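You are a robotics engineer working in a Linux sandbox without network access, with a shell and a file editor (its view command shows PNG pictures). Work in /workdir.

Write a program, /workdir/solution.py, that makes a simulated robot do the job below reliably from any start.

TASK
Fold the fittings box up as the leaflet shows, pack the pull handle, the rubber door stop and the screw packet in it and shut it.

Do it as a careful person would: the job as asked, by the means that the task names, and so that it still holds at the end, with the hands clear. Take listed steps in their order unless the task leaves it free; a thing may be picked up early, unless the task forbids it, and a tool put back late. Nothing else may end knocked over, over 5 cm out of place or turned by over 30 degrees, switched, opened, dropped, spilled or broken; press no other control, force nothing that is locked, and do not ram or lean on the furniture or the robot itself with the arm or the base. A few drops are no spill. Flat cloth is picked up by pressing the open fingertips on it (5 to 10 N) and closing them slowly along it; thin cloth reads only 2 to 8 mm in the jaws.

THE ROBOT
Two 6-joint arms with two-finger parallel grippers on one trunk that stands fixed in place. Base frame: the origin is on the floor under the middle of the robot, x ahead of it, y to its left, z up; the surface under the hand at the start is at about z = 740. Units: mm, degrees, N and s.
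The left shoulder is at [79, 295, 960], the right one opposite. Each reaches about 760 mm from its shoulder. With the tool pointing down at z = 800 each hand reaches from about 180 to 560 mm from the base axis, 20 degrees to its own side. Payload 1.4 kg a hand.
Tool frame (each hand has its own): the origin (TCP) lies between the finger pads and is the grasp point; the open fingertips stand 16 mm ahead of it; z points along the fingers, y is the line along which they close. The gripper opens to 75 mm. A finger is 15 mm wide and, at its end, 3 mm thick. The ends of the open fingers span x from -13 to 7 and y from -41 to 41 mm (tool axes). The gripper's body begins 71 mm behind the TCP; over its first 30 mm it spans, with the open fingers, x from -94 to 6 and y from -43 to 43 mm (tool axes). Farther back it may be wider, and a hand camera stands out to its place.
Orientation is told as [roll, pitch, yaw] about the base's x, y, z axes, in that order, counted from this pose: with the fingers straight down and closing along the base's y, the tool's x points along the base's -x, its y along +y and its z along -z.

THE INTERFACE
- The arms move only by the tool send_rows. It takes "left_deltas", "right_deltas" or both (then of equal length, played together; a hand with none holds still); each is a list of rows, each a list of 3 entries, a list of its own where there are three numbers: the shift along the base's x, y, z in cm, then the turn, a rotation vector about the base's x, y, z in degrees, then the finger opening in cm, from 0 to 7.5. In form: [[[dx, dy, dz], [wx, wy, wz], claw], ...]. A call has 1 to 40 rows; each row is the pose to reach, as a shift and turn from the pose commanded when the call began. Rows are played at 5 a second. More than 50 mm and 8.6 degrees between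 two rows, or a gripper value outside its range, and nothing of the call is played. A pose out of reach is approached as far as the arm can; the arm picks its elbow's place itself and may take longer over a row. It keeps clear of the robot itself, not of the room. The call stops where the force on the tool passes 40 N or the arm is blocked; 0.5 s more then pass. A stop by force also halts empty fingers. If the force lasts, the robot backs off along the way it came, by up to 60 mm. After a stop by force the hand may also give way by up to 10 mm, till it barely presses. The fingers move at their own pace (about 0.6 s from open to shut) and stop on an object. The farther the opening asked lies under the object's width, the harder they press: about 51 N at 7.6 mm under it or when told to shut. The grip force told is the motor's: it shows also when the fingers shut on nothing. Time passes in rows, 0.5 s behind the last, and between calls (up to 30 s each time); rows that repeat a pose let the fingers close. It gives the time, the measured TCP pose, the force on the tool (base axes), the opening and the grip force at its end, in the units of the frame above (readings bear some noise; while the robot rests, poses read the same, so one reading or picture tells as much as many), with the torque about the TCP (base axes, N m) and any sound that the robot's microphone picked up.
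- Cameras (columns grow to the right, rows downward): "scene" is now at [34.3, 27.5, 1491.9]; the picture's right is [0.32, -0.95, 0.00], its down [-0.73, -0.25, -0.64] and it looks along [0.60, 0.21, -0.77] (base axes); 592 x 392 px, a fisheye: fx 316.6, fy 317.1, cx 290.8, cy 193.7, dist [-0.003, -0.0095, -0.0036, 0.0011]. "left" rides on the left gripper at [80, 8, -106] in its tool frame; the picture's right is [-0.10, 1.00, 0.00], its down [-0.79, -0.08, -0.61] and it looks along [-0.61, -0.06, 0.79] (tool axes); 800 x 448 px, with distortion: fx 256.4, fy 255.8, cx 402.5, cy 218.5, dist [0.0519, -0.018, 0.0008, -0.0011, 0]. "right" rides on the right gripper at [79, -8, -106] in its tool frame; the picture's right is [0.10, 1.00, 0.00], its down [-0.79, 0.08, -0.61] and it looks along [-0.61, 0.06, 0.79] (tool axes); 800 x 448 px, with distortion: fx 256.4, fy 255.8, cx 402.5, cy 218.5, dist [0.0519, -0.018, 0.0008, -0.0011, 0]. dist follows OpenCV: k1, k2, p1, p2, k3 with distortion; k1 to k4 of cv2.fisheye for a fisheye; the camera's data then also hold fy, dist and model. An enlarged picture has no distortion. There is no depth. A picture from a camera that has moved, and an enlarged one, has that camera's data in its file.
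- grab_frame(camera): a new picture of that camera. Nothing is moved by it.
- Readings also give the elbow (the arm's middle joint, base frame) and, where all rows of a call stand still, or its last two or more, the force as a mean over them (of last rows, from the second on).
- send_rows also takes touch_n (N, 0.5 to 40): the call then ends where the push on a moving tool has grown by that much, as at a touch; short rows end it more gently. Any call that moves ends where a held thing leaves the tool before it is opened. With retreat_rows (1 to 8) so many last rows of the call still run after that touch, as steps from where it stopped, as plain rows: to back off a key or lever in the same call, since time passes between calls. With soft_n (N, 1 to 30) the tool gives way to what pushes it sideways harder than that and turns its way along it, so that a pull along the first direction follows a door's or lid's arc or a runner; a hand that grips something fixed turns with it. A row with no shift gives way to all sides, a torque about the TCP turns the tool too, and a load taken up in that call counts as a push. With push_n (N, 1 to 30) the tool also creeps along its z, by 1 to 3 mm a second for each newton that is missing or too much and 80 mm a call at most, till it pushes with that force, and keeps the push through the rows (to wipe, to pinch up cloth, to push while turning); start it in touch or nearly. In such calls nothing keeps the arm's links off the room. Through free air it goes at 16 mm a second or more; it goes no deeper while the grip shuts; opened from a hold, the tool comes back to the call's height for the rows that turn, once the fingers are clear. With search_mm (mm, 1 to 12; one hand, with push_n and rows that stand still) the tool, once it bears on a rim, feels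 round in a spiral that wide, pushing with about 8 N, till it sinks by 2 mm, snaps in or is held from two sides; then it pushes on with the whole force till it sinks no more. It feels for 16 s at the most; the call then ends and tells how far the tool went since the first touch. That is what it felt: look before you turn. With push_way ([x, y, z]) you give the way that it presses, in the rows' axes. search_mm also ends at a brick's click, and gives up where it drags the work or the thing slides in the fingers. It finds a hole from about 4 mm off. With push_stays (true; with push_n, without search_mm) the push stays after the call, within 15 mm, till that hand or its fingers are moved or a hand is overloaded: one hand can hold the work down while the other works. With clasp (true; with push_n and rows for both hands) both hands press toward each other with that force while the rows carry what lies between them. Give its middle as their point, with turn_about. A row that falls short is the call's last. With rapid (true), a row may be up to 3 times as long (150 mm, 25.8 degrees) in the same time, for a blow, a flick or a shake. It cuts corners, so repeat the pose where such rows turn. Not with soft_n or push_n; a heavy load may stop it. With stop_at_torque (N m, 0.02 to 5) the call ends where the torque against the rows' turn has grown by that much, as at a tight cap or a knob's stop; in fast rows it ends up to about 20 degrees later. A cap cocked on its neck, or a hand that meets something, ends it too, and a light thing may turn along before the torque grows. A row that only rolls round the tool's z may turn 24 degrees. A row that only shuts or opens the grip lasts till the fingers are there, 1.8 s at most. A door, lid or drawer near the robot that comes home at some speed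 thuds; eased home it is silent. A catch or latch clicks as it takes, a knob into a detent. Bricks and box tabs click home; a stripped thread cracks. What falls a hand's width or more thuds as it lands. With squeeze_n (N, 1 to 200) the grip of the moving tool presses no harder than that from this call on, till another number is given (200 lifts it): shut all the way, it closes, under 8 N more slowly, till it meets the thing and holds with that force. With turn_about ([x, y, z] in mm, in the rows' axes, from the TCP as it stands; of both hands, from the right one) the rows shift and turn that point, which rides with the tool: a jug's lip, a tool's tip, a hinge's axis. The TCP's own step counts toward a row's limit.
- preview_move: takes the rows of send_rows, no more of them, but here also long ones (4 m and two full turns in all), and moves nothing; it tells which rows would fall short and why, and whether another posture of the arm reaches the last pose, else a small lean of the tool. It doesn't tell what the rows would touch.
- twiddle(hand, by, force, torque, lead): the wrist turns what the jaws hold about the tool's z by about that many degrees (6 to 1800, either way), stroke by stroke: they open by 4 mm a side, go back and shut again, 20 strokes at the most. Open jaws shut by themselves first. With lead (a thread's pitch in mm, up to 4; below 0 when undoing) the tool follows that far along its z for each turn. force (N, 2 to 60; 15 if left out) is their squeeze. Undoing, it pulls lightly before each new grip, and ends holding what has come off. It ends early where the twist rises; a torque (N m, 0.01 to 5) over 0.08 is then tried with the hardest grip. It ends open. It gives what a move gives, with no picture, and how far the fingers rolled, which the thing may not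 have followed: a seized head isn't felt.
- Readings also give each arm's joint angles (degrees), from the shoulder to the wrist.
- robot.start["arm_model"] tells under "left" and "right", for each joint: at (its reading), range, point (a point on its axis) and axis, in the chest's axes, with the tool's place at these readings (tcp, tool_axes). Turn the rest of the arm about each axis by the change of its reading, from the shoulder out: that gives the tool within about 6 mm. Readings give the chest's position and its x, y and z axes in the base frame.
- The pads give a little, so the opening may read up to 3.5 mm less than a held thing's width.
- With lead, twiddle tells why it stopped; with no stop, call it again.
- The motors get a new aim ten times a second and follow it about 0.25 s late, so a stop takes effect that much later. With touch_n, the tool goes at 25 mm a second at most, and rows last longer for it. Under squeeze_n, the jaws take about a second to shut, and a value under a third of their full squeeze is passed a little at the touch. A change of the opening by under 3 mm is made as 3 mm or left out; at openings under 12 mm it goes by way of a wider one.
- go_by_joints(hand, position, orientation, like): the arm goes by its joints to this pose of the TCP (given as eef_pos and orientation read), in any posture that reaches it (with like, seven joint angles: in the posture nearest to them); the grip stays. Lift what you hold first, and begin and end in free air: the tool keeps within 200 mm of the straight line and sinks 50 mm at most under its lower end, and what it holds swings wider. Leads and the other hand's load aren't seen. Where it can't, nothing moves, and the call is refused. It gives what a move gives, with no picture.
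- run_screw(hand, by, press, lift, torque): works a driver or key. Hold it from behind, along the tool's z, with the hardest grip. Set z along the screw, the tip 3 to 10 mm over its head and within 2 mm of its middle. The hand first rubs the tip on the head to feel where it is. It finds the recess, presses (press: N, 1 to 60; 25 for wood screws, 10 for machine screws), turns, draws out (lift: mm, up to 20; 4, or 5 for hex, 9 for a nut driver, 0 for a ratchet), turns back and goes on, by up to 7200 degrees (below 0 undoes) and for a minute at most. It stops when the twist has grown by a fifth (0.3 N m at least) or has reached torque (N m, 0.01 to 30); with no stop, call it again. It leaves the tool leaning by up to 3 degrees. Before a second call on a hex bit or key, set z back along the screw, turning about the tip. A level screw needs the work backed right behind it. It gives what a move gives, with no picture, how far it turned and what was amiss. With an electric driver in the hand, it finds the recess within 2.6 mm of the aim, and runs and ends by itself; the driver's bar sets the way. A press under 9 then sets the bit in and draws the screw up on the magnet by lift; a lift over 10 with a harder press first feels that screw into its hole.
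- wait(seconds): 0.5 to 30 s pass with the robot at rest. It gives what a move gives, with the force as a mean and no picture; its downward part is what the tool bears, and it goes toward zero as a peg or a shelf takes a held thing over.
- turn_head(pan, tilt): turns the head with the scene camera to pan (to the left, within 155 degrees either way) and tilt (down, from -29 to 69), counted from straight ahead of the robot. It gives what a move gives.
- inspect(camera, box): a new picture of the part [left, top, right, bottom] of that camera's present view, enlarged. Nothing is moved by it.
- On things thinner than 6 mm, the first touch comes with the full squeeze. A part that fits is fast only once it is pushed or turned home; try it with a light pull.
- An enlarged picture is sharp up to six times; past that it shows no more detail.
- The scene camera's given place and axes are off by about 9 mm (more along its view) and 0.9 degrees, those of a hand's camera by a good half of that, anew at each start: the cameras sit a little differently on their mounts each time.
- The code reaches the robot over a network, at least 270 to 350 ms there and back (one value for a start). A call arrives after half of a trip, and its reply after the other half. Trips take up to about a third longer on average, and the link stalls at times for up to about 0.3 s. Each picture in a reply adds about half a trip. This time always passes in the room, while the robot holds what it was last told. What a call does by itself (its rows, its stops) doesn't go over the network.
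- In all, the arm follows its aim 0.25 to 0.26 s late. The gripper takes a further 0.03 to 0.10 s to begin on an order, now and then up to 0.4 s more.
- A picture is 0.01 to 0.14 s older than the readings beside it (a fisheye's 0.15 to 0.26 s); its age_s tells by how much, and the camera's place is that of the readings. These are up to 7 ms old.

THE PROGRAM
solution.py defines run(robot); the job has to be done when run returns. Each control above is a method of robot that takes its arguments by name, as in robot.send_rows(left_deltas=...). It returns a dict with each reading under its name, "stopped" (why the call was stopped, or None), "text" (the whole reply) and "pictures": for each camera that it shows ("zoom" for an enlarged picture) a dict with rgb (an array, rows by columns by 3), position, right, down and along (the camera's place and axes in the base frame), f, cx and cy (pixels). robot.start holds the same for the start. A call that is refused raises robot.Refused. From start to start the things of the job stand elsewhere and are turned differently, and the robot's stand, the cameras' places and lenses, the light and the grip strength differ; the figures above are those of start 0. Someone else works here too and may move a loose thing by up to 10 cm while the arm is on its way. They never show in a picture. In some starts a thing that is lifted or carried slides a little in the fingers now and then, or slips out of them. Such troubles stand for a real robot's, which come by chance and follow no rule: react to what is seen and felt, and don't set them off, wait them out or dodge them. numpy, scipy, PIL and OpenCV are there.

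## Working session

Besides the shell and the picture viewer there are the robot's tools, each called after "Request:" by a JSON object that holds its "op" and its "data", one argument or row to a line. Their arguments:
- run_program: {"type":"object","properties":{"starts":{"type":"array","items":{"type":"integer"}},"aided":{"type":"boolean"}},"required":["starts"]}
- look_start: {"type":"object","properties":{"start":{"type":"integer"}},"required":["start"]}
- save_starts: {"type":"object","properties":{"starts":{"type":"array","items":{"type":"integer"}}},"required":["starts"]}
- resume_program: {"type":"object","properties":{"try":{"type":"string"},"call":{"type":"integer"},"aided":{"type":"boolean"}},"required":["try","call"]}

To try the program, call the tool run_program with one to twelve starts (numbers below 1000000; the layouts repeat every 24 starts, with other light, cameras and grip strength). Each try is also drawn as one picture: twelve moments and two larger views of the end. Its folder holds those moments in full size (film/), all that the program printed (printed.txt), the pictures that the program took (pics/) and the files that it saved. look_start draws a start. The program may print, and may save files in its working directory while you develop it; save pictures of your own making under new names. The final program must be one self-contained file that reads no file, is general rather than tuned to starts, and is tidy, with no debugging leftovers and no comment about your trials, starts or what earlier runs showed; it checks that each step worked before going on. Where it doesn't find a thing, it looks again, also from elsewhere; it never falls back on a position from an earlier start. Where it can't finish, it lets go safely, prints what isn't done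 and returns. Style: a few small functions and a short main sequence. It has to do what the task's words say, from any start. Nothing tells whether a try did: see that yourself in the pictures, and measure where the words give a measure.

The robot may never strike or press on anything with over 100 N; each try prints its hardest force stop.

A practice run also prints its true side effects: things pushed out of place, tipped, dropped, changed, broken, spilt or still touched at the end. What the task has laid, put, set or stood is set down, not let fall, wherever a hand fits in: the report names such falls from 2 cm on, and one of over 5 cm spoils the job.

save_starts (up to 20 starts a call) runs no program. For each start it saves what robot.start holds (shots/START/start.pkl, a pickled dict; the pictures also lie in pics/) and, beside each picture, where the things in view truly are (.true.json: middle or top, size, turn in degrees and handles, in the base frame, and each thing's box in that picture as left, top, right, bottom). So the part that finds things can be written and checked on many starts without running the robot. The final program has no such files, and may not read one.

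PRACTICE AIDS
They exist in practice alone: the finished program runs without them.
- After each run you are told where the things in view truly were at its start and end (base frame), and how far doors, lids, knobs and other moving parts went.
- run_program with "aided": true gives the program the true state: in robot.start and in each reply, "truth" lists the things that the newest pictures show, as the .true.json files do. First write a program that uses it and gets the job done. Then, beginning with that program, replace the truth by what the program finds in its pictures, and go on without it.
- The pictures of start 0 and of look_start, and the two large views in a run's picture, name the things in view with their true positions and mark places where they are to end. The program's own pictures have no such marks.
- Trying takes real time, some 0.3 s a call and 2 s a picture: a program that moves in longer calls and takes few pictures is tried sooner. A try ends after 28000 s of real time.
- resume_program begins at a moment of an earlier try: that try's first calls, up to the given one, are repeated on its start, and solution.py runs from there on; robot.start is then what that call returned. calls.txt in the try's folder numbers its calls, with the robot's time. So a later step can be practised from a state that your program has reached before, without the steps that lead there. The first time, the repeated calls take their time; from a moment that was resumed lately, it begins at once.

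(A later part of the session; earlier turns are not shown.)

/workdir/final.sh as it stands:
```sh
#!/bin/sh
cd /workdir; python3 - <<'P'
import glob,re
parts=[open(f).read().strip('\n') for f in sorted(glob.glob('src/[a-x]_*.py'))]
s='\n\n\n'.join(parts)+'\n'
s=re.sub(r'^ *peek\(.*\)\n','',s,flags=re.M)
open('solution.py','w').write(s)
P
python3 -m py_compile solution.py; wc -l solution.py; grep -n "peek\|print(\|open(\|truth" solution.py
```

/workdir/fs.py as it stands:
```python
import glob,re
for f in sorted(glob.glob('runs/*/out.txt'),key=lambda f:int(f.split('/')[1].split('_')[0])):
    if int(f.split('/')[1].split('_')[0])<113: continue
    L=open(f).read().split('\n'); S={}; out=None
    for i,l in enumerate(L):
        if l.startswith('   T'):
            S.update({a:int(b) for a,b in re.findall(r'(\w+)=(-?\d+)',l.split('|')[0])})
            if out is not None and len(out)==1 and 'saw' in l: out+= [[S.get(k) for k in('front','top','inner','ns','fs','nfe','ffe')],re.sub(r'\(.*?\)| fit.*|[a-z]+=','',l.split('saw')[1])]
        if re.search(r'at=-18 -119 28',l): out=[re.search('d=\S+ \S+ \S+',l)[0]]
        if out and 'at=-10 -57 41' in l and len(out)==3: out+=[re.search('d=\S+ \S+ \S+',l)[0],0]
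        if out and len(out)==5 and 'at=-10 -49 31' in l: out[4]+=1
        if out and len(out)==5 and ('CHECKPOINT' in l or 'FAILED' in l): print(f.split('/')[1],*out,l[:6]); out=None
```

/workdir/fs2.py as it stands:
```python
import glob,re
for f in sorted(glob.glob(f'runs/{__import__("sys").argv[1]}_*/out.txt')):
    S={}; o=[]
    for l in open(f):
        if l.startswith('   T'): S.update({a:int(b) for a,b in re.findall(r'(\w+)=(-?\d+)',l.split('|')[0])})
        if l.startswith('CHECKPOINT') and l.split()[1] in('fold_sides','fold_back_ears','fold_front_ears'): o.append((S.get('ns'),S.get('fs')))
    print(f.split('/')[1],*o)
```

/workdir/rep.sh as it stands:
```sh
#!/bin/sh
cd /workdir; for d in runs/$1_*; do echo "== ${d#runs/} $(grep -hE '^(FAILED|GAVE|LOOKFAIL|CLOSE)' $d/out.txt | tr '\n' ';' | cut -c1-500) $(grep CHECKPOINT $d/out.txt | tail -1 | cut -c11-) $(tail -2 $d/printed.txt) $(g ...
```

```bash
cd /workdir; R=$(ls runs | sed 's/_.*//' | sort -n | tail -1); echo $R; ./rep.sh $R; sed -i "s#sorted(glob.glob('runs/129.*:#sorted(glob.glob(f'runs/{__import__(\"sys\").argv[1]}_*/out.txt')):#" fs2.py; python3 fs2.py $R; python3 -W ignore fs.py | grep ^$R
```

```text
139
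== 139_start299   fold_front 186 t=535   178 ['heard: click, click']; scre g39; drv1
== 139_start309   fold_front 176 t=502   168 ['heard: click, click'];  drv1
== 139_start310   fold_front 186 t=524   178 ['heard: click, click']; pull g16; drv1
== 139_start315   fold_front 196 t=576   188 ['heard: click, click']; pull g16;rubb g35; drv1
== 139_start324   fold_front 185 t=516   177 ['heard: click, click']; scre g39; drv1
== 139_start346   fold_front 160 t=459   152 ['heard: click, click'];  drv1
139_start299 (82, 80) (78, 78) (78, 74)
139_start309 (82, 84) (79, 81) (74, 74)
139_start310 (84, 81) (79, 77) (75, 74)
139_start315 (82, 80) (78, 77) (74, 73)
139_start324 (83, 79) (78, 77) (75, 73)
139_start346 (83, 83) (79, 80) (75, 74)
139_start315 d=1 2 5 [40, 41, 10, 74, 73, 76, 76]  48 28 12 d=2 3 5 1 CHECKP
139_start324 d=2 4 5 [42, 41, 10, 75, 73, 74, 75]  48 28 12 d=1 10 4 1 CHECKP
139_start310 d=3 4 5 [41, 43, 11, 75, 74, 75, 74]  48 28 12 d=1 0 9 1 CHECKP
139_start299 d=0 1 5 [39, 40, 11, 76, 74, 77, 76]  40 35 15 d=-2 6 5 1 CHECKP
139_start346 d=2 4 6 [42, 40, 10, 75, 74, 74, 75]  48 28 12 d=0 1 5 1 CHECKP
139_start309 d=-1 1 5 [41, 42, 10, 74, 74, 76, 76]  44 35 15 d=2 5 5 1 CHECKP
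```

```bash
cd /workdir; ./final.sh; diff solution.py dev/final_i.py; cp solution.py dev/final_j.py; rm -rf dev/src_j; cp -r src dev/src_j
```

```text
1763 solution.py
1762:        print(f"Not done from '{step.__name__}' on: {trouble}")
1339,1341c1339
<     """Takes a panel's raised edge with the inside of the outer finger and carries it through these folds.
< 
<     The sides are held down for a while, which makes them spring back less."""
---
>     """Takes a panel's raised edge with the inside of the outer finger and carries it through these folds."""
1357,1358d1354
<     if name.endswith(" side"):
<         rig.move({hand: [key(force=force * unit(rig.last[hand][FORCE]))]}, hold=30)
```

Request:
{"op": "run_program", "data": {
  "starts": [353,354,355,356,357,358,359,360,361,362,363,364]
}}

```text
start 353: the program ran to its end; ended at 1025 s after 353 calls; force stops 0; side effects: none; picture: runs/140_start353/film.png
truly, at the start (base frame, mm): fittings box middle [441.0, -1.0, 741.0], turned 2.0 degrees; pull handle middle [502.0, 387.0, 750.0], turned -7.0 degrees; fittings box inside top [441.0, 1.0, 743.0], turned 2.0 degrees; rubber door stop middle [602.0, 300.0, 750.0], turned -16.0 degrees; screw packet middle [683.0, -268.0, 750.0], turned 134.0 degrees; fittings box left lid wing middle [317.0, 194.0, 741.0], turned to 0.0 degrees (shut 90.0, open 0.0); fittings box lid middle [433.0, 196.0, 741.0], turned to 0.0 degrees (shut 90.0, open 0.0); fittings box left back ear middle [311.0, 94.0, 741.0], turned to 0.0 degrees (shut 90.0, open 0.0); fittings box left front ear middle [320.0, -109.0, 741.0], turned to -0.0 degrees (shut 90.0, open 0.0); fittings box back wall middle [437.0, 100.0, 741.0], turned to -0.0 degrees (shut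 90.0, open 0.0); fittings box lid flap middle [429.0, 288.0, 741.0], turned to 0.0 degrees (shut 90.0, open 0.0); fittings box left side middle [315.0, -6.0, 741.0], turned to 0.0 degrees (shut 90.0, open 0.0); fittings box front wall middle [445.0, -102.0, 741.0], turned to -0.0 degrees (shut 90.0, open 0.0); fittings box wall top middle [447.0, -130.0, 741.0], turned to -0.0 degrees (shut 90.0, open 0.0); fittings box inner wall middle [448.0, -157.0, 741.0], turned to -0.0 degrees (shut 90.0, open 0.0); fittings box right lid wing middle [548.0, 204.0, 741.0], turned to 0.0 degrees (shut 90.0, open 0.0)
truly, at the end (base frame, mm): fittings box middle [388.0, -93.0, 741.0], turned -2.0 degrees; rubber door stop middle [330.0, -97.0, 753.0], turned -47.0 degrees; screw block middle [470.0, 590.0, 750.0], turned -90.0 degrees; electric cross screwdriver middle [584.0, 570.0, 899.0], turned -90.0 degrees; way bar (green end pushed in: it drives in; red: o middle [579.0, 570.0, 848.0], slid to 5.0 (shut -5.0, open 5.0); fittings box wall top middle [386.0, -167.0, 791.0], turned to 87.7 degrees (shut 90.0, open 0.0); fittings box front wall middle [386.0, -170.0, 766.0], turned to 89.4 degrees (shut 90.0, open 0.0); electric cross screwdriver shaft middle [585.0, 570.0, 795.0], turned to -0.0 degrees (shut 0.0, open 360.0); fittings box inner wall middle [386.0, -163.0, 767.0], turned to 91.5 degrees (shut 90.0, open 0.0); fittings box lid flap middle [386.0, -159.0, 764.0], turned to 87.5 degrees (shut 90.0, open 0.0); tool block middle [585.0, 570.0, 775.0], turned -90.0 degrees
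truly, parts that move: fittings box left lid wing turns from 90 (shut) to 0 (open) degrees: 0 at the start, 0 to 172 on the way, 90.2 at the end; fittings box lid turns from 90 (shut) to 0 (open) degrees: 0 at the start, 0 to 92.7 on the way, 92.7 at the end; fittings box left back ear turns from 90 (shut) to 0 (open) degrees: 0 at the start, -15.8 to 164 on the way, 89.6 at the end; fittings box left front ear turns from 90 (shut) to 0 (open) degrees: -0 at the start, -15.8 to 138.2 on the way, 89.6 at the end; fittings box back wall turns from 90 (shut) to 0 (open) degrees: -0 at the start, -0 to 90.5 on the way, 90 at the end; fittings box lid flap turns from 90 (shut) to 0 (open) degrees: 0 at the start, 0 to 112.1 on the way, 87.5 at the end; fittings box left side turns from 90 (shut) to 0 (open) degrees: 0 at the start, 0 to 142 on the way, 89.5 at the end; fittings box front wall turns from 90 (shut) to 0 (open) degrees: -0 at the start, -0.1 to 90.5 on the way, 89.4 at the end

start 354: the program ran to its end; ended at 1035 s after 362 calls; force stops 0; side effects: none; picture: runs/140_start354/film.png
truly, at the start (base frame, mm): fittings box middle [418.0, 125.0, 741.0], turned 176.0 degrees; pull handle middle [531.0, 391.0, 750.0], turned -100.0 degrees; fittings box inside top [417.0, 123.0, 743.0], turned 176.0 degrees; screw packet middle [626.0, -102.0, 750.0], turned 10.0 degrees; fittings box right back ear middle [285.0, 33.0, 741.0], turned to 0.0 degrees (shut 90.0, open 0.0); fittings box right lid wing middle [288.0, -67.0, 741.0], turned to 0.0 degrees (shut 90.0, open 0.0); fittings box right front ear middle [299.0, 236.0, 741.0], turned to -0.0 degrees (shut 90.0, open 0.0); fittings box wall top middle [427.0, 253.0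, 741.0], turned to -0.0 degrees (shut 90.0, open 0.0); fittings box inner wall middle [428.0, 281.0, 741.0], turned to -0.0 degrees (shut 90.0, open 0.0); fittings box front wall middle [425.0, 226.0, 741.0], turned to -0.0 degrees (shut 90.0, open 0.0); fittings box lid middle [404.0, -72.0, 741.0], turned to 0.0 degrees (shut 90.0, open 0.0); fittings box back wall middle [410.0, 24.0, 741.0], turned to -0.0 degrees (shut 90.0, open 0.0); fittings box right side middle [292.0, 133.0, 741.0], turned to 0.0 degrees (shut 90.0, open 0.0); fittings box lid flap middle [397.0, -163.0, 741.0], turned to 0.0 degrees (shut 90.0, open 0.0); fittings box left front ear middle [550.0, 218.0, 741.0], turned to -0.0 degrees (shut 90.0, open 0.0); fittings box left lid wing middle [519.0, -83.0, 741.0], turned to 0.0 degrees (shut 90.0, open 0.0)
truly, at the end (base frame, mm): fittings box middle [412.0, 84.0, 741.0], turned 179.0 degrees; rubber door stop middle [350.0, 106.0, 753.0], turned 153.0 degrees; screw packet middle [425.0, 96.0, 753.0], turned -1.0 degrees; hanger screw middle [420.0, 553.0, 762.0], turned 0.0 degrees; hanger screw middle [420.0, 578.0, 762.0], turned 0.0 degrees; electric cross screwdriver middle [534.0, 570.0, 899.0], turned -90.0 degrees; hanger screw middle [420.0, 603.0, 762.0], turned 0.0 degrees; screw block middle [420.0, 590.0, 750.0], turned -90.0 degrees; hanger screw middle [420.0, 628.0, 762.0], turned 0.0 degrees; way bar (green end pushed in: it drives in; red: o middle [529.0, 570.0, 848.0], slid to 5.0 (shut -5.0, open 5.0); electric cross screwdriver shaft middle [535.0, 570.0, 795.0], turned to -0.0 degrees (shut 0.0, open 360.0); tool block middle [535.0, 570.0, 775.0], turned -90.0 degrees; fittings box wall top middle [413.0,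 158.0, 791.0], turned to 88.1 degrees (shut 90.0, open 0.0); fittings box front wall middle [413.0, 161.0, 766.0], turned to 89.4 degrees (shut 90.0, open 0.0); fittings box inner wall middle [413.0, 154.0, 767.0], turned to 91.0 degrees (shut 90.0, open 0.0); fittings box lid flap middle [413.0, 150.0, 764.0], turned to 87.5 degrees (shut 90.0, open 0.0)
truly, parts that move: fittings box right back ear turns from 90 (shut) to 0 (open) degrees: 0 at the start, -11.9 to 163.8 on the way, 89.8 at the end; fittings box right lid wing turns from 90 (shut) to 0 (open) degrees: 0 at the start, 0 to 170.7 on the way, 89.4 at the end; fittings box right front ear turns from 90 (shut) to 0 (open) degrees: -0 at the start, -11.9 to 139.8 on the way, 89.6 at the end; fittings box wall top turns from 90 (shut) to 0 (open) degrees: -0 at the start, -0.2 to 97.5 on the way, 88.1 at the end; fittings box inner wall turns from 90 (shut) to 0 (open) degrees: -0 at the start, -0 to 108.7 on the way, 91 at the end; fittings box front wall turns from 90 (shut) to 0 (open) degrees: -0 at the start, -0.1 to 90.5 on the way, 89.4 at the end; fittings box lid turns from 90 (shut) to 0 (open) degrees: 0 at the start, -0.1 to 92.6 on the way, 92.6 at the end; fittings box back wall turns from 90 (shut) to 0 (open) degrees: -0 at the start, -0 to 90.5 on the way, 90.3 at the end

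start 355: the program ran to its end; ended at 1186 s after 401 calls; force stops 0; side effects: none; picture: runs/140_start355/film.png
truly, at the start (base frame, mm): fittings box middle [281.0, -123.0, 741.0], turned -18.0 degrees; pull handle middle [494.0, 272.0, 750.0], turned 106.0 degrees; fittings box inside top [282.0, -121.0, 743.0], turned -18.0 degrees; rubber door stop middle [229.0, 383.0, 750.0], turned -173.0 degrees; screw packet middle [450.0, -324.0, 750.0], turned 160.0 degrees; fittings box lid middle [342.0, 65.0, 741.0], turned to 0.0 degrees (shut 90.0, open 0.0); fittings box lid flap middle [370.0, 152.0, 741.0], turned to 0.0 degrees (shut 90.0, open 0.0); fittings box left lid wing middle [232.0, 103.0, 741.0], turned to 0.0 degrees (shut 90.0, open 0.0); fittings box back wall middle [312.0, -26.0, 741.0], turned to -0.0 degrees (shut 90.0, open 0.0); fittings box front wall middle [250.0, -219.0, 741.0], turned to -0.0 degrees (shut 90.0, open 0.0); fittings box right lid wing middle [453.0, 32.0, 741.0], turned to 0.0 degrees (shut 90.0, open 0.0); fittings box right side middle [401.0, -162.0, 741.0], turned to 0.0 degrees (shut 90.0, open 0.0); fittings box wall top middle [242.0, -246.0, 741.0], turned to -0.0 degrees (shut 90.0, open 0.0); fittings box left back ear middle [192.0, 12.0, 741.0], turned to 0.0 degrees (shut 90.0, open 0.0); fittings box right front ear middle [370.0, -259.0, 741.0], turned to -0.0 degrees (shut 90.0, open 0.0); fittings box inner wall middle [233.0, -272.0, 741.0], turned to -0.0 degrees (shut 90.0, open 0.0)
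truly, at the end (base frame, mm): fittings box middle [391.0, -97.0, 741.0], turned -4.0 degrees; rubber door stop middle [335.0, -102.0, 753.0], turned -121.0 degrees; electric cross screwdriver middle [434.0, 520.0, 899.0], turned -90.0 degrees; hanger screw middle [320.0, 503.0, 762.0], turned 0.0 degrees; screw block middle [320.0, 540.0, 750.0], turned -90.0 degrees; tool block middle [435.0, 520.0, 775.0], turned -90.0 degrees; hub cap middle [250.0, 710.0, 745.0], turned 0.0 degrees; fittings box wall top middle [386.0, -171.0, 791.0], turned to 88.4 degrees (shut 90.0, open 0.0); fittings box front wall middle [386.0, -174.0, 766.0], turned to 89.4 degrees (shut 90.0, open 0.0); fittings box inner wall middle [386.0, -167.0, 767.0], turned to 90.7 degrees (shut 90.0, open 0.0); fittings box lid flap middle [386.0, -163.0, 764.0], turned to 85.9 degrees (shut 90.0, open 0.0)
truly, parts that move: fittings box lid turns from 90 (shut) to 0 (open) degrees: 0 at the start, -0.4 to 94 on the way, 94 at the end; fittings box lid flap turns from 90 (shut) to 0 (open) degrees: 0 at the start, 0 to 111.6 on the way, 85.9 at the end; fittings box left lid wing turns from 90 (shut) to 0 (open) degrees: 0 at the start, 0 to 168.4 on the way, 88.6 at the end; fittings box back wall turns from 90 (shut) to 0 (open) degrees: -0 at the start, -0 to 90.5 on the way, 88.6 at the end; fittings box front wall turns from 90 (shut) to 0 (open) degrees: -0 at the start, -0.1 to 90.6 on the way, 89.4 at the end; fittings box right lid wing turns from 90 (shut) to 0 (open) degrees: 0 at the start, 0 to 170.9 on the way, 90.6 at the end; fittings box right side turns from 90 (shut) to 0 (open) degrees: 0 at the start, 0 to 137.9 on the way, 89.6 at the end; fittings box wall top turns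 from 90 (shut) to 0 (open) degrees: -0 at the start, -0.1 to 97.3 on the way, 88.4 at the end

start 356: the program ran to its end; ended at 1086 s after 364 calls; force stops 0; side effects: none; picture: runs/140_start356/film.png
truly, at the start (base frame, mm): fittings box middle [395.0, 34.0, 741.0], turned -7.0 degrees; pull handle middle [637.0, 175.0, 750.0], turned 119.0 degrees; fittings box inside top [395.0, 35.0, 743.0], turned -7.0 degrees; rubber door stop middle [595.0, 321.0, 750.0], turned 71.0 degrees; screw packet middle [636.0, -31.0, 750.0], turned 104.0 degrees; fittings box left front ear middle [256.0, -52.0, 741.0], turned to -0.0 degrees (shut 90.0, open 0.0); fittings box left lid wing middle [306.0, 247.0, 741.0], turned to 0.0 degrees (shut 90.0, open 0.0); fittings box left side middle [269.0, 50.0, 741.0], turned to 0.0 degrees (shut 90.0, open 0.0); fittings box left back ear middle [283.0, 150.0, 741.0], turned to 0.0 degrees (shut 90.0, open 0.0); fittings box lid middle [420.0, 229.0, 741.0], turned to 0.0 degrees (shut 90.0, open 0.0); fittings box front wall middle [381.0, -67.0, 741.0], turned to -0.0 degrees (shut 90.0, open 0.0); fittings box wall top middle [378.0, -94.0, 741.0], turned to -0.0 degrees (shut 90.0, open 0.0); fittings box inner wall middle [374.0, -122.0, 741.0], turned to -0.0 degrees (shut 90.0, open 0.0); fittings box lid flap middle [432.0, 320.0, 741.0], turned to 0.0 degrees (shut 90.0, open 0.0); fittings box back wall middle [408.0, 134.0, 741.0], turned to -0.0 degrees (shut 90.0, open 0.0); fittings box right lid wing middle [535.0, 217.0, 741.0], turned to 0.0 degrees (shut 90.0, open 0.0)
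truly, at the end (base frame, mm): fittings box middle [395.0, -82.0, 741.0], turned 0.0 degrees; rubber door stop middle [330.0, -86.0, 753.0], turned 70.0 degrees; electric cross screwdriver middle [534.0, 620.0, 899.0], turned -90.0 degrees; screw block middle [420.0, 640.0, 750.0], turned -90.0 degrees; fittings box wall top middle [395.0, -156.0, 791.0], turned to 87.9 degrees (shut 90.0, open 0.0); tool block middle [535.0, 620.0, 775.0], turned -90.0 degrees; fittings box front wall middle [395.0, -159.0, 766.0], turned to 89.4 degrees (shut 90.0, open 0.0); fittings box inner wall middle [395.0, -152.0, 767.0], turned to 91.3 degrees (shut 90.0, open 0.0); fittings box lid flap middle [395.0, -148.0, 764.0], turned to 87.6 degrees (shut 90.0, open 0.0)
truly, parts that move: fittings box left front ear turns from 90 (shut) to 0 (open) degrees: -0 at the start, -12.8 to 141.1 on the way, 89.6 at the end; fittings box left lid wing turns from 90 (shut) to 0 (open) degrees: 0 at the start, 0 to 171 on the way, 90.1 at the end; fittings box left side turns from 90 (shut) to 0 (open) degrees: 0 at the start, 0 to 140.7 on the way, 89.5 at the end; fittings box left back ear turns from 90 (shut) to 0 (open) degrees: 0 at the start, -12.7 to 163.7 on the way, 89.6 at the end; fittings box lid turns from 90 (shut) to 0 (open) degrees: 0 at the start, -0.2 to 92.6 on the way, 92.6 at the end; fittings box front wall turns from 90 (shut) to 0 (open) degrees: -0 at the start, -0.1 to 90.5 on the way, 89.4 at the end; fittings box wall top turns from 90 (shut) to 0 (open) degrees: -0 at the start, -0.1 to 97.8 on the way, 87.9 at the end; fittings box inner wall turns from 90 (shut) to 0 (open) degrees: -0 at the start, -0.1 to 110.7 on the way, 91.3 at the end

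start 357: the program ran to its end; ended at 1037 s after 346 calls; force stops 0; side effects: none; picture: runs/140_start357/film.png
truly, at the start (base frame, mm): fittings box middle [351.0, 10.0, 741.0], turned -163.0 degrees; pull handle middle [398.0, 366.0, 750.0], turned -40.0 degrees; fittings box inside top [351.0, 9.0, 743.0], turned -163.0 degrees; rubber door stop middle [573.0, 356.0, 750.0], turned 89.0 degrees; screw packet middle [567.0, -317.0, 750.0], turned -9.0 degrees; fittings box inner wall middle [306.0, 160.0, 741.0], turned to -0.0 degrees (shut 90.0, open 0.0); fittings box wall top middle [314.0, 134.0, 741.0], turned to -0.0 degrees (shut 90.0, open 0.0); fittings box back wall middle [380.0, -87.0, 741.0], turned to -0.0 degrees (shut 90.0, open 0.0); fittings box front wall middle [322.0, 107.0, 741.0], turned to -0.0 degrees (shut 90.0, open 0.0); fittings box right back ear middle [259.0, -122.0, 741.0], turned to 0.0 degrees (shut 90.0, open 0.0); fittings box left front ear middle [442.0, 145.0, 741.0], turned to -0.0 degrees (shut 90.0, open 0.0); fittings box right side middle [230.0, -26.0, 741.0], turned to 0.0 degrees (shut 90.0, open 0.0); fittings box lid middle [408.0, -179.0, 741.0], turned to 0.0 degrees (shut 90.0, open 0.0); fittings box right lid wing middle [298.0, -215.0, 741.0], turned to 0.0 degrees (shut 90.0, open 0.0); fittings box left side middle [472.0, 47.0, 741.0], turned to 0.0 degrees (shut 90.0, open 0.0); fittings box left back ear middle [501.0, -50.0, 741.0], turned to 0.0 degrees (shut 90.0, open 0.0)
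truly, at the end (base frame, mm): fittings box middle [388.0, 94.0, 741.0], turned -177.0 degrees; rubber door stop middle [327.0, 109.0, 753.0], turned 90.0 degrees; electric cross screwdriver middle [434.0, 520.0, 899.0], turned -90.0 degrees; screw block middle [320.0, 540.0, 750.0], turned -90.0 degrees; tool block middle [435.0, 520.0, 775.0], turned -90.0 degrees; hub cap middle [250.0, 710.0, 745.0], turned 0.0 degrees; fittings box wall top middle [384.0, 167.0, 791.0], turned to 88.1 degrees (shut 90.0, open 0.0); fittings box front wall middle [384.0, 170.0, 766.0], turned to 89.4 degrees (shut 90.0, open 0.0); fittings box inner wall middle [384.0, 163.0, 767.0], turned to 91.0 degrees (shut 90.0, open 0.0); fittings box lid flap middle [385.0, 160.0, 764.0], turned to 87.6 degrees (shut 90.0, open 0.0)
truly, parts that move: fittings box inner wall turns from 90 (shut) to 0 (open) degrees: -0 at the start, -0 to 109.2 on the way, 91 at the end; fittings box wall top turns from 90 (shut) to 0 (open) degrees: -0 at the start, -0 to 98 on the way, 88.1 at the end; fittings box back wall turns from 90 (shut) to 0 (open) degrees: -0 at the start, -0 to 90.6 on the way, 90.2 at the end; fittings box front wall turns from 90 (shut) to 0 (open) degrees: -0 at the start, -0.1 to 90.6 on the way, 89.4 at the end; fittings box right back ear turns from 90 (shut) to 0 (open) degrees: 0 at the start, -11.8 to 163.1 on the way, 89.8 at the end; fittings box left front ear turns from 90 (shut) to 0 (open) degrees: -0 at the start, -2.2 to 140 on the way, 89.6 at the end; fittings box right side turns from 90 (shut) to 0 (open) degrees: 0 at the start, 0 to 140.2 on the way, 89.5 at the end; fittings box lid turns from 90 (shut) to 0 (open) degrees: 0 at the start, -0.1 to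 92.6 on the way, 92.6 at the end

start 358: the program ran to its end; ended at 968 s after 337 calls; force stops 0; side effects: none; picture: runs/140_start358/film.png
truly, at the start (base frame, mm): fittings box middle [349.0, -89.0, 741.0], turned 0.0 degrees; pull handle middle [471.0, 269.0, 750.0], turned -55.0 degrees; fittings box inside top [349.0, -87.0, 743.0], turned 0.0 degrees; rubber door stop middle [320.0, 283.0, 750.0], turned 121.0 degrees; screw packet middle [300.0, -382.0, 750.0], turned 68.0 degrees; fittings box left side middle [223.0, -90.0, 741.0], turned to 0.0 degrees (shut 90.0, open 0.0); fittings box lid middle [348.0, 108.0, 741.0], turned to 0.0 degrees (shut 90.0, open 0.0); fittings box lid flap middle [347.0, 200.0, 741.0], turned to 0.0 degrees (shut 90.0, open 0.0); fittings box left lid wing middle [232.0, 111.0, 741.0], turned to 0.0 degrees (shut 90.0, open 0.0); fittings box left front ear middle [224.0, -192.0, 741.0], turned to -0.0 degrees (shut 90.0, open 0.0); fittings box left back ear middle [223.0, 11.0, 741.0], turned to 0.0 degrees (shut 90.0, open 0.0); fittings box back wall middle [349.0, 12.0, 741.0], turned to -0.0 degrees (shut 90.0, open 0.0); fittings box front wall middle [350.0, -190.0, 741.0], turned to -0.0 degrees (shut 90.0, open 0.0); fittings box wall top middle [350.0, -218.0, 741.0], turned to -0.0 degrees (shut 90.0, open 0.0); fittings box right lid wing middle [464.0, 112.0, 741.0], turned to 0.0 degrees (shut 90.0, open 0.0); fittings box inner wall middle [350.0, -246.0, 741.0], turned to -0.0 degrees (shut 90.0, open 0.0)
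truly, at the end (base frame, mm): fittings box middle [405.0, -97.0, 741.0], turned -1.0 degrees; rubber door stop middle [350.0, -105.0, 753.0], turned 118.0 degrees; electric cross screwdriver middle [434.0, 470.0, 899.0], turned -90.0 degrees; way bar (green end pushed in: it drives in; red: o middle [429.0, 470.0, 848.0], slid to 5.0 (shut -5.0, open 5.0); hanger screw middle [320.0, 478.0, 762.0], turned 0.0 degrees; hanger screw middle [320.0, 453.0, 762.0], turned 0.0 degrees; hanger screw middle [320.0, 503.0, 762.0], turned 0.0 degrees; hanger screw middle [320.0, 528.0, 762.0], turned 0.0 degrees; screw block middle [320.0, 490.0, 750.0], turned -90.0 degrees; electric cross screwdriver shaft middle [435.0, 470.0, 795.0], turned to -0.0 degrees (shut 0.0, open 360.0); tool block middle [435.0, 470.0, 775.0], turned -90.0 degrees; fittings box wall top middle [403.0, -171.0, 791.0], turned to 87.6 degrees (shut 90.0, open 0.0); fittings box front wall middle [403.0, -174.0, 766.0], turned to 89.4 degrees (shut 90.0, open 0.0); fittings box inner wall middle [403.0, -167.0, 767.0], turned to 91.5 degrees (shut 90.0, open 0.0); fittings box lid flap middle [403.0, -163.0, 765.0], turned to 87.0 degrees (shut 90.0, open 0.0)
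truly, parts that move: fittings box left side turns from 90 (shut) to 0 (open) degrees: 0 at the start, 0 to 140.6 on the way, 89.5 at the end; fittings box lid turns from 90 (shut) to 0 (open) degrees: 0 at the start, 0 to 93 on the way, 93 at the end; fittings box lid flap turns from 90 (shut) to 0 (open) degrees: 0 at the start, 0 to 108 on the way, 87 at the end; fittings box left lid wing turns from 90 (shut) to 0 (open) degrees: 0 at the start, 0 to 168.2 on the way, 88.5 at the end; fittings box left front ear turns from 90 (shut) to 0 (open) degrees: -0 at the start, -12.6 to 138.6 on the way, 89.6 at the end; fittings box left back ear turns from 90 (shut) to 0 (open) degrees: 0 at the start, -12.5 to 164.7 on the way, 89.5 at the end; fittings box back wall turns from 90 (shut) to 0 (open) degrees: -0 at the start, -0 to 90.5 on the way, 89.3 at the end; fittings box front wall turns from 90 (shut) to 0 (open) degrees: -0 at the start, -0.1 to 90.6 on the way, 89.4 at the end

start 359: the program ran to its end; ended at 1122 s after 385 calls; force stops 0; side effects: none; picture: runs/140_start359/film.png
truly, at the start (base frame, mm): fittings box middle [360.0, 29.0, 741.0], turned -26.0 degrees; pull handle middle [337.0, 464.0, 750.0], turned 37.0 degrees; fittings box inside top [360.0, 30.0, 743.0], turned -26.0 degrees; rubber door stop middle [631.0, 340.0, 750.0], turned -157.0 degrees; screw packet middle [528.0, -202.0, 750.0], turned 106.0 degrees; fittings box wall top middle [303.0, -88.0, 741.0], turned to -0.0 degrees (shut 90.0, open 0.0); fittings box front wall middle [315.0, -62.0, 741.0], turned to -0.0 degrees (shut 90.0, open 0.0); fittings box inner wall middle [291.0, -112.0, 741.0], turned to -0.0 degrees (shut 90.0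, open 0.0); fittings box left front ear middle [201.0, -8.0, 741.0], turned to -0.0 degrees (shut 90.0, open 0.0); fittings box left side middle [246.0, 84.0, 741.0], turned to 0.0 degrees (shut 90.0, open 0.0); fittings box right front ear middle [428.0, -119.0, 741.0], turned to -0.0 degrees (shut 90.0, open 0.0); fittings box left lid wing middle [343.0, 259.0, 741.0], turned to 0.0 degrees (shut 90.0, open 0.0); fittings box right side middle [473.0, -27.0, 741.0], turned to 0.0 degrees (shut 90.0, open 0.0); fittings box left back ear middle [290.0, 174.0, 741.0], turned to 0.0 degrees (shut 90.0, open 0.0); fittings box back wall middle [404.0, 120.0, 741.0], turned to -0.0 degrees (shut 90.0, open 0.0); fittings box lid middle [446.0, 206.0, 741.0], turned to 0.0 degrees (shut 90.0, open 0.0)
truly, at the end (base frame, mm): fittings box middle [395.0, -85.0, 741.0], turned -1.0 degrees; rubber door stop middle [338.0, -98.0, 753.0], turned 153.0 degrees; electric cross screwdriver middle [484.0, 570.0, 899.0], turned -90.0 degrees; screw block middle [370.0, 590.0, 750.0], turned -90.0 degrees; way bar (green end pushed in: it drives in; red: o middle [479.0, 570.0, 848.0], slid to 5.0 (shut -5.0, open 5.0); electric cross screwdriver shaft middle [485.0, 570.0, 795.0], turned to -0.0 degrees (shut 0.0, open 360.0); tool block middle [485.0, 570.0, 775.0], turned -90.0 degrees; fittings box wall top middle [394.0, -158.0, 791.0], turned to 88.7 degrees (shut 90.0, open 0.0); fittings box front wall middle [394.0, -161.0, 766.0], turned to 89.4 degrees (shut 90.0, open 0.0); fittings box inner wall middle [394.0, -154.0, 767.0], turned to 90.4 degrees (shut 90.0, open 0.0); fittings box lid flap middle [394.0, -151.0, 764.0], turned to 87.6 degrees (shut 90.0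, open 0.0)
truly, parts that move: fittings box wall top turns from 90 (shut) to 0 (open) degrees: -0 at the start, -0 to 97.4 on the way, 88.7 at the end; fittings box front wall turns from 90 (shut) to 0 (open) degrees: -0 at the start, -0.1 to 90.5 on the way, 89.4 at the end; fittings box inner wall turns from 90 (shut) to 0 (open) degrees: -0 at the start, -0.1 to 109.4 on the way, 90.4 at the end; fittings box left front ear turns from 90 (shut) to 0 (open) degrees: -0 at the start, -10.5 to 140.5 on the way, 89.6 at the end; fittings box left side turns from 90 (shut) to 0 (open) degrees: 0 at the start, 0 to 139.6 on the way, 89.5 at the end; fittings box right front ear turns from 90 (shut) to 0 (open) degrees: -0 at the start, -10.6 to 142.6 on the way, 89.6 at the end; fittings box left lid wing turns from 90 (shut) to 0 (open) degrees: 0 at the start, 0 to 172 on the way, 89.9 at the end; fittings box right side turns from 90 (shut) to 0 (open) degrees: 0 at the start, 0 to 139.7 on the way, 89.5 at the end

start 360: the program ran to its end; ended at 1203 s after 403 calls; force stops 0; side effects: none; picture: runs/140_start360/film.png
truly, at the start (base frame, mm): fittings box middle [345.0, -37.0, 741.0], turned 20.0 degrees; pull handle middle [533.0, 265.0, 750.0], turned -34.0 degrees; fittings box inside top [344.0, -36.0, 743.0], turned 20.0 degrees; rubber door stop middle [571.0, 407.0, 750.0], turned -9.0 degrees; screw packet middle [680.0, -237.0, 750.0], turned -61.0 degrees; fittings box front wall middle [380.0, -132.0, 741.0], turned to -0.0 degrees (shut 90.0, open 0.0); fittings box left side middle [226.0, -81.0, 741.0], turned to 0.0 degrees (shut 90.0, open 0.0); fittings box wall top middle [389.0, -159.0, 741.0], turned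 to -0.0 degrees (shut 90.0, open 0.0); fittings box left front ear middle [262.0, -177.0, 741.0], turned to -0.0 degrees (shut 90.0, open 0.0); hanger screw middle [370.0, 503.0, 762.0], turned 0.0 degrees; fittings box inner wall middle [399.0, -184.0, 741.0], turned to -0.0 degrees (shut 90.0, open 0.0); hanger screw middle [370.0, 528.0, 762.0], turned 0.0 degrees; fittings box back wall middle [310.0, 58.0, 741.0], turned to -0.0 degrees (shut 90.0, open 0.0); hanger screw middle [370.0, 553.0, 762.0], turned 0.0 degrees; electric cross screwdriver middle [484.0, 520.0, 899.0], turned -90.0 degrees; hanger screw middle [370.0, 578.0, 762.0], turned 0.0 degrees
truly, at the end (base frame, mm): fittings box middle [396.0, -99.0, 741.0], turned -2.0 degrees; rubber door stop middle [338.0, -109.0, 753.0], turned -27.0 degrees; hanger screw middle [370.0, 503.0, 762.0], turned 0.0 degrees; electric cross screwdriver middle [484.0, 520.0, 899.0], turned -90.0 degrees; hanger screw middle [370.0, 528.0, 762.0], turned 0.0 degrees; screw block middle [370.0, 540.0, 750.0], turned -90.0 degrees; way bar (green end pushed in: it drives in; red: o middle [479.0, 520.0, 848.0], slid to 5.0 (shut -5.0, open 5.0); electric cross screwdriver shaft middle [485.0, 520.0, 795.0], turned to -0.0 degrees (shut 0.0, open 360.0); tool block middle [485.0, 520.0, 775.0], turned -90.0 degrees; fittings box wall top middle [394.0, -172.0, 791.0], turned to 88.2 degrees (shut 90.0, open 0.0); nylon wheel middle [300.0, 780.0, 745.0], turned -90.0 degrees; fittings box front wall middle [394.0, -176.0, 766.0], turned to 89.4 degrees (shut 90.0, open 0.0); fittings box inner wall middle [394.0, -169.0, 767.0], turned to 90.9 degrees (shut 90.0, open 0.0); fittings box lid flap middle [394.0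, -165.0, 764.0], turned to 87.4 degrees (shut 90.0, open 0.0)
truly, parts that move: fittings box front wall turns from 90 (shut) to 0 (open) degrees: -0 at the start, -0.1 to 90.6 on the way, 89.4 at the end; fittings box left side turns from 90 (shut) to 0 (open) degrees: 0 at the start, 0 to 140.9 on the way, 89.5 at the end; fittings box wall top turns from 90 (shut) to 0 (open) degrees: -0 at the start, -0 to 98.1 on the way, 88.2 at the end; fittings box left front ear turns from 90 (shut) to 0 (open) degrees: -0 at the start, -13.3 to 139.8 on the way, 89.6 at the end; fittings box inner wall turns from 90 (shut) to 0 (open) degrees: -0 at the start, -0 to 108.4 on the way, 90.9 at the end; fittings box back wall turns from 90 (shut) to 0 (open) degrees: -0 at the start, -0.1 to 90.5 on the way, 89.9 at the end; way bar (green end pushed in: it drives in; red: o slides from -5 (shut) to 5 (open) mm: 5 at the start, 5 to 5 on the way, 5 at the end; electric cross screwdriver shaft turns from 0 (shut) to 360 (open) degrees: -0 at the start, -0 to -0 on the way, -0 at the end

start 361: the program ran to its end; ended at 1001 s after 343 calls; force stops 0; side effects: none; picture: runs/140_start361/film.png
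truly, at the start (base frame, mm): fittings box middle [489.0, -105.0, 741.0], turned 2.0 degrees; pull handle middle [587.0, 306.0, 750.0], turned -35.0 degrees; fittings box inside top [489.0, -104.0, 743.0], turned 2.0 degrees; rubber door stop middle [446.0, 262.0, 750.0], turned -62.0 degrees; screw packet middle [679.0, -95.0, 750.0], turned 38.0 degrees; fittings box left lid wing middle [367.0, 91.0, 741.0], turned to 0.0 degrees (shut 90.0, open 0.0); fittings box lid flap middle [479.0, 183.0, 741.0], turned to 0.0 degrees (shut 90.0, open 0.0); fittings box lid middle [482.0, 92.0, 741.0], turned to 0.0 degrees (shut 90.0, open 0.0); fittings box left side middle [363.0, -110.0, 741.0], turned to 0.0 degrees (shut 90.0, open 0.0); fittings box left back ear middle [360.0, -9.0, 741.0], turned to 0.0 degrees (shut 90.0, open 0.0); fittings box left front ear middle [367.0, -212.0, 741.0], turned to -0.0 degrees (shut 90.0, open 0.0); fittings box back wall middle [486.0, -4.0, 741.0], turned to -0.0 degrees (shut 90.0, open 0.0); fittings box right lid wing middle [598.0, 99.0, 741.0], turned to 0.0 degrees (shut 90.0, open 0.0); fittings box front wall middle [493.0, -207.0, 741.0], turned to -0.0 degrees (shut 90.0, open 0.0); fittings box wall top middle [494.0, -235.0, 741.0], turned to -0.0 degrees (shut 90.0, open 0.0); hanger screw middle [470.0, 453.0, 762.0], turned 0.0 degrees
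truly, at the end (base frame, mm): fittings box middle [390.0, -104.0, 741.0], turned -2.0 degrees; rubber door stop middle [327.0, -110.0, 753.0], turned -60.0 degrees; hanger screw middle [470.0, 478.0, 762.0], turned 0.0 degrees; hanger screw middle [470.0, 453.0, 762.0], turned 0.0 degrees; screw block middle [470.0, 490.0, 750.0], turned -90.0 degrees; electric cross screwdriver middle [584.0, 470.0, 899.0], turned -90.0 degrees; way bar (green end pushed in: it drives in; red: o middle [579.0, 470.0, 848.0], slid to 5.0 (shut -5.0, open 5.0); fittings box wall top middle [388.0, -177.0, 791.0], turned to 88.2 degrees (shut 90.0, open 0.0); nylon wheel middle [400.0, 730.0, 745.0], turned -90.0 degrees; fittings box front wall middle [388.0, -181.0, 766.0], turned to 89.4 degrees (shut 90.0, open 0.0); electric cross screwdriver shaft middle [585.0, 470.0, 795.0], turned to -0.0 degrees (shut 0.0, open 360.0); fittings box inner wall middle [388.0, -174.0, 767.0], turned to 91.0 degrees (shut 90.0, open 0.0); fittings box lid flap middle [388.0, -170.0, 764.0], turned to 87.5 degrees (shut 90.0, open 0.0); tool block middle [585.0, 470.0, 775.0], turned -90.0 degrees; fittings box left side middle [289.0, -101.0, 766.0], turned to 89.5 degrees (shut 90.0, open 0.0)
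truly, parts that move: fittings box left lid wing turns from 90 (shut) to 0 (open) degrees: 0 at the start, 0 to 166.6 on the way, 89.6 at the end; fittings box lid flap turns from 90 (shut) to 0 (open) degrees: 0 at the start, 0 to 112.8 on the way, 87.5 at the end; fittings box lid turns from 90 (shut) to 0 (open) degrees: 0 at the start, -0.3 to 92.6 on the way, 92.6 at the end; fittings box left side turns from 90 (shut) to 0 (open) degrees: 0 at the start, 0 to 141 on the way, 89.5 at the end; fittings box left back ear turns from 90 (shut) to 0 (open) degrees: 0 at the start, -13.4 to 164.3 on the way, 90 at the end; fittings box left front ear turns from 90 (shut) to 0 (open) degrees: -0 at the start, -13.5 to 139.7 on the way, 89.6 at the end; fittings box back wall turns from 90 (shut) to 0 (open) degrees: -0 at the start, -0 to 90.5 on the way, 90.5 at the end; fittings box right lid wing turns from 90 (shut) to 0 (open) degrees: 0 at the start, 0 to 172 on the way, 90 at the end

start 362: the program ran to its end; ended at 1105 s after 373 calls; force stops 0; side effects: none; picture: runs/140_start362/film.png
truly, at the start (base frame, mm): fittings box middle [345.0, 123.0, 741.0], turned 153.0 degrees; pull handle middle [246.0, 372.0, 750.0], turned 102.0 degrees; fittings box inside top [344.0, 121.0, 743.0], turned 153.0 degrees; rubber door stop middle [517.0, 322.0, 750.0], turned 25.0 degrees; screw packet middle [452.0, -214.0, 750.0], turned -142.0 degrees; fittings box right front ear middle [279.0, 272.0, 741.0], turned to -0.0 degrees (shut 90.0, open 0.0); fittings box lid middle [254.0, -52.0, 741.0], turned to 0.0 degrees (shut 90.0, open 0.0); fittings box back wall middle [298.0, 33.0, 741.0], turned to -0.0 degrees (shut 90.0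, open 0.0); fittings box right side middle [232.0, 181.0, 741.0], turned to 0.0 degrees (shut 90.0, open 0.0); fittings box right lid wing middle [150.0, -2.0, 741.0], turned to 0.0 degrees (shut 90.0, open 0.0); fittings box front wall middle [391.0, 213.0, 741.0], turned to -0.0 degrees (shut 90.0, open 0.0); fittings box wall top middle [404.0, 238.0, 741.0], turned to -0.0 degrees (shut 90.0, open 0.0); fittings box right back ear middle [186.0, 91.0, 741.0], turned to 0.0 degrees (shut 90.0, open 0.0); fittings box left lid wing middle [356.0, -108.0, 741.0], turned to 0.0 degrees (shut 90.0, open 0.0); fittings box lid flap middle [212.0, -134.0, 741.0], turned to 0.0 degrees (shut 90.0, open 0.0); fittings box inner wall middle [416.0, 262.0, 741.0], turned to -0.0 degrees (shut 90.0, open 0.0)
truly, at the end (base frame, mm): fittings box middle [386.0, 90.0, 741.0], turned -179.0 degrees; rubber door stop middle [327.0, 111.0, 753.0], turned 25.0 degrees; electric cross screwdriver middle [434.0, 570.0, 899.0], turned -90.0 degrees; screw block middle [320.0, 590.0, 750.0], turned -90.0 degrees; tool block middle [435.0, 570.0, 775.0], turned -90.0 degrees; fittings box wall top middle [386.0, 163.0, 791.0], turned to 88.3 degrees (shut 90.0, open 0.0); fittings box front wall middle [386.0, 166.0, 766.0], turned to 89.4 degrees (shut 90.0, open 0.0); fittings box inner wall middle [386.0, 159.0, 767.0], turned to 90.9 degrees (shut 90.0, open 0.0); fittings box lid flap middle [386.0, 156.0, 764.0], turned to 87.5 degrees (shut 90.0, open 0.0)
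truly, parts that move: fittings box right front ear turns from 90 (shut) to 0 (open) degrees: -0 at the start, -13.1 to 139.9 on the way, 89.6 at the end; fittings box lid turns from 90 (shut) to 0 (open) degrees: 0 at the start, 0 to 92.7 on the way, 92.7 at the end; fittings box back wall turns from 90 (shut) to 0 (open) degrees: -0 at the start, -0 to 90.5 on the way, 90.3 at the end; fittings box right side turns from 90 (shut) to 0 (open) degrees: 0 at the start, 0 to 140.8 on the way, 89.5 at the end; fittings box right lid wing turns from 90 (shut) to 0 (open) degrees: 0 at the start, 0 to 169.3 on the way, 89.5 at the end; fittings box front wall turns from 90 (shut) to 0 (open) degrees: -0 at the start, -0.1 to 90.6 on the way, 89.4 at the end; fittings box wall top turns from 90 (shut) to 0 (open) degrees: -0 at the start, -0.1 to 98 on the way, 88.3 at the end; fittings box right back ear turns from 90 (shut) to 0 (open) degrees: 0 at the start, -13.1 to 163.4 on the way, 89.8 at the end

start 363: the program ran to its end; ended at 1139 s after 375 calls; force stops 0; side effects: none; picture: runs/140_start363/film.png
truly, at the start (base frame, mm): fittings box middle [422.0, -105.0, 741.0], turned -169.0 degrees; pull handle middle [515.0, 173.0, 750.0], turned -90.0 degrees; fittings box inside top [422.0, -107.0, 743.0], turned -169.0 degrees; rubber door stop middle [348.0, 220.0, 750.0], turned -158.0 degrees; fittings box right back ear middle [318.0, -228.0, 741.0], turned to 0.0 degrees (shut 90.0, open 0.0); fittings box right side middle [298.0, -130.0, 741.0], turned to 0.0 degrees (shut 90.0, open 0.0); fittings box back wall middle [442.0, -204.0, 741.0], turned to -0.0 degrees (shut 90.0, open 0.0); fittings box right lid wing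 middle [348.0, -324.0, 741.0], turned to 0.0 degrees (shut 90.0, open 0.0); fittings box right front ear middle [278.0, -29.0, 741.0], turned to -0.0 degrees (shut 90.0, open 0.0); fittings box lid middle [461.0, -298.0, 741.0], turned to 0.0 degrees (shut 90.0, open 0.0); fittings box front wall middle [402.0, -6.0, 741.0], turned to -0.0 degrees (shut 90.0, open 0.0); fittings box wall top middle [396.0, 22.0, 741.0], turned to -0.0 degrees (shut 90.0, open 0.0); fittings box left back ear middle [565.0, -179.0, 741.0], turned to 0.0 degrees (shut 90.0, open 0.0); fittings box left side middle [545.0, -80.0, 741.0], turned to 0.0 degrees (shut 90.0, open 0.0); fittings box inner wall middle [391.0, 49.0, 741.0], turned to 0.0 degrees (shut 90.0, open 0.0); fittings box left lid wing middle [575.0, -279.0, 741.0], turned to 0.0 degrees (shut 90.0, open 0.0)
truly, at the end (base frame, mm): fittings box middle [391.0, 78.0, 741.0], turned -179.0 degrees; pull handle middle [386.0, 42.0, 753.0], turned 0.0 degrees; rubber door stop middle [331.0, 93.0, 753.0], turned -141.0 degrees; screw packet middle [420.0, 94.0, 753.0], turned 1.0 degrees; hub cap middle [400.0, 605.0, 745.0], turned 0.0 degrees; hanger screw middle [470.0, 478.0, 762.0], turned 0.0 degrees; hanger screw middle [470.0, 453.0, 762.0], turned 0.0 degrees; hanger screw middle [470.0, 503.0, 762.0], turned 0.0 degrees; hanger screw middle [470.0, 528.0, 762.0], turned 0.0 degrees; screw block middle [470.0, 490.0, 750.0], turned -90.0 degrees; electric cross screwdriver middle [584.0, 470.0, 899.0], turned -90.0 degrees; way bar (green end pushed in: it drives in; red: o middle [579.0, 470.0, 848.0], slid to 5.0 (shut -5.0, open 5.0); fittings box wall top middle [390.0, 152.0, 791.0], turned to 88.5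 degrees (shut 90.0, open 0.0); electric cross screwdriver shaft middle [585.0, 470.0, 795.0], turned to -0.0 degrees (shut 0.0, open 360.0); fittings box front wall middle [390.0, 155.0, 766.0], turned to 89.4 degrees (shut 90.0, open 0.0); fittings box inner wall middle [390.0, 148.0, 767.0], turned to 90.7 degrees (shut 90.0, open 0.0)
truly, parts that move: fittings box right back ear turns from 90 (shut) to 0 (open) degrees: 0 at the start, -11.7 to 162.7 on the way, 89.7 at the end; fittings box right side turns from 90 (shut) to 0 (open) degrees: 0 at the start, 0 to 140.2 on the way, 89.9 at the end; fittings box back wall turns from 90 (shut) to 0 (open) degrees: -0 at the start, -0 to 90.5 on the way, 90.2 at the end; fittings box right lid wing turns from 90 (shut) to 0 (open) degrees: 0 at the start, 0 to 170.5 on the way, 88.4 at the end; fittings box right front ear turns from 90 (shut) to 0 (open) degrees: -0 at the start, -11.7 to 141.1 on the way, 89.6 at the end; fittings box lid turns from 90 (shut) to 0 (open) degrees: 0 at the start, -0.1 to 92.4 on the way, 92.4 at the end; fittings box front wall turns from 90 (shut) to 0 (open) degrees: -0 at the start, -0.1 to 90.6 on the way, 89.4 at the end; fittings box wall top turns from 90 (shut) to 0 (open) degrees: -0 at the start, -0 to 98.1 on the way, 88.5 at the end

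start 364: the program ran to its end; ended at 1000 s after 336 calls; force stops 0; side effects: none; picture: runs/140_start364/film.png
truly, at the start (base frame, mm): fittings box middle [369.0, 29.0, 741.0], turned 156.0 degrees; pull handle middle [519.0, 348.0, 750.0], turned -47.0 degrees; fittings box inside top [368.0, 28.0, 743.0], turned 156.0 degrees; rubber door stop middle [329.0, 322.0, 750.0], turned -165.0 degrees; screw packet middle [448.0, -376.0, 750.0], turned -45.0 degrees; fittings box right front ear middle [296.0, 174.0, 741.0], turned to -0.0 degrees (shut 90.0, open 0.0); fittings box wall top middle [422.0, 147.0, 741.0], turned to -0.0 degrees (shut 90.0, open 0.0); fittings box inner wall middle [433.0, 172.0, 741.0], turned to -0.0 degrees (shut 90.0, open 0.0); fittings box front wall middle [410.0, 121.0, 741.0], turned to -0.0 degrees (shut 90.0, open 0.0); fittings box right side middle [254.0, 81.0, 741.0], turned to 0.0 degrees (shut 90.0, open 0.0); fittings box back wall middle [327.0, -63.0, 741.0], turned to -0.0 degrees (shut 90.0, open 0.0); fittings box right back ear middle [213.0, -11.0, 741.0], turned to 0.0 degrees (shut 90.0, open 0.0); fittings box right lid wing middle [181.0, -106.0, 741.0], turned to 0.0 degrees (shut 90.0, open 0.0); fittings box lid middle [288.0, -151.0, 741.0], turned to 0.0 degrees (shut 90.0, open 0.0); fittings box left front ear middle [526.0, 71.0, 741.0], turned to -0.0 degrees (shut 90.0, open 0.0); fittings box lid flap middle [250.0, -234.0, 741.0], turned to 0.0 degrees (shut 90.0, open 0.0)
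truly, at the end (base frame, mm): fittings box middle [391.0, 85.0, 741.0], turned 179.0 degrees; pull handle middle [379.0, 47.0, 753.0], turned -2.0 degrees; rubber door stop middle [328.0, 104.0, 753.0], turned -165.0 degrees; hanger screw middle [370.0, 478.0, 762.0], turned 0.0 degrees; hanger screw middle [370.0, 453.0, 762.0], turned 0.0 degrees; electric cross screwdriver middle [484.0, 470.0, 899.0], turned -90.0 degrees; hanger screw middle [370.0, 503.0, 762.0], turned 0.0 degrees; hanger screw middle [370.0, 528.0, 762.0], turned 0.0 degrees; screw block middle [370.0, 490.0, 750.0], turned -90.0 degrees; hub cap middle [300.0, 605.0, 745.0], turned 0.0 degrees; way bar (green end pushed in: it drives in; red: o middle [479.0, 470.0, 848.0], slid to 5.0 (shut -5.0, open 5.0); tool block middle [485.0, 470.0, 775.0], turned -90.0 degrees; nylon wheel middle [300.0, 730.0, 745.0], turned -90.0 degrees; fittings box wall top middle [392.0, 159.0, 791.0], turned to 88.0 degrees (shut 90.0, open 0.0); fittings box front wall middle [392.0, 162.0, 766.0], turned to 89.4 degrees (shut 90.0, open 0.0); fittings box inner wall middle [392.0, 155.0, 767.0], turned to 91.2 degrees (shut 90.0, open 0.0)
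truly, parts that move: fittings box right front ear turns from 90 (shut) to 0 (open) degrees: -0 at the start, -12.3 to 140 on the way, 89.6 at the end; fittings box wall top turns from 90 (shut) to 0 (open) degrees: -0 at the start, -0.1 to 97.7 on the way, 88 at the end; fittings box inner wall turns from 90 (shut) to 0 (open) degrees: -0 at the start, -0 to 110.6 on the way, 91.2 at the end; fittings box front wall turns from 90 (shut) to 0 (open) degrees: -0 at the start, -0.1 to 90.5 on the way, 89.4 at the end; fittings box right side turns from 90 (shut) to 0 (open) degrees: 0 at the start, 0 to 140.5 on the way, 89.5 at the end; fittings box back wall turns from 90 (shut) to 0 (open) degrees: -0 at the start, -0 to 90.5 on the way, 90 at the end; fittings box right back ear turns from 90 (shut) to 0 (open) degrees: 0 at the start, -12.3 to 163.4 on the way, 89.6 at the end; fittings box right lid wing turns from 90 (shut) to 0 (open) degrees: 0 at the start, 0 to 166.1 on the way, 88.6 at the end
```

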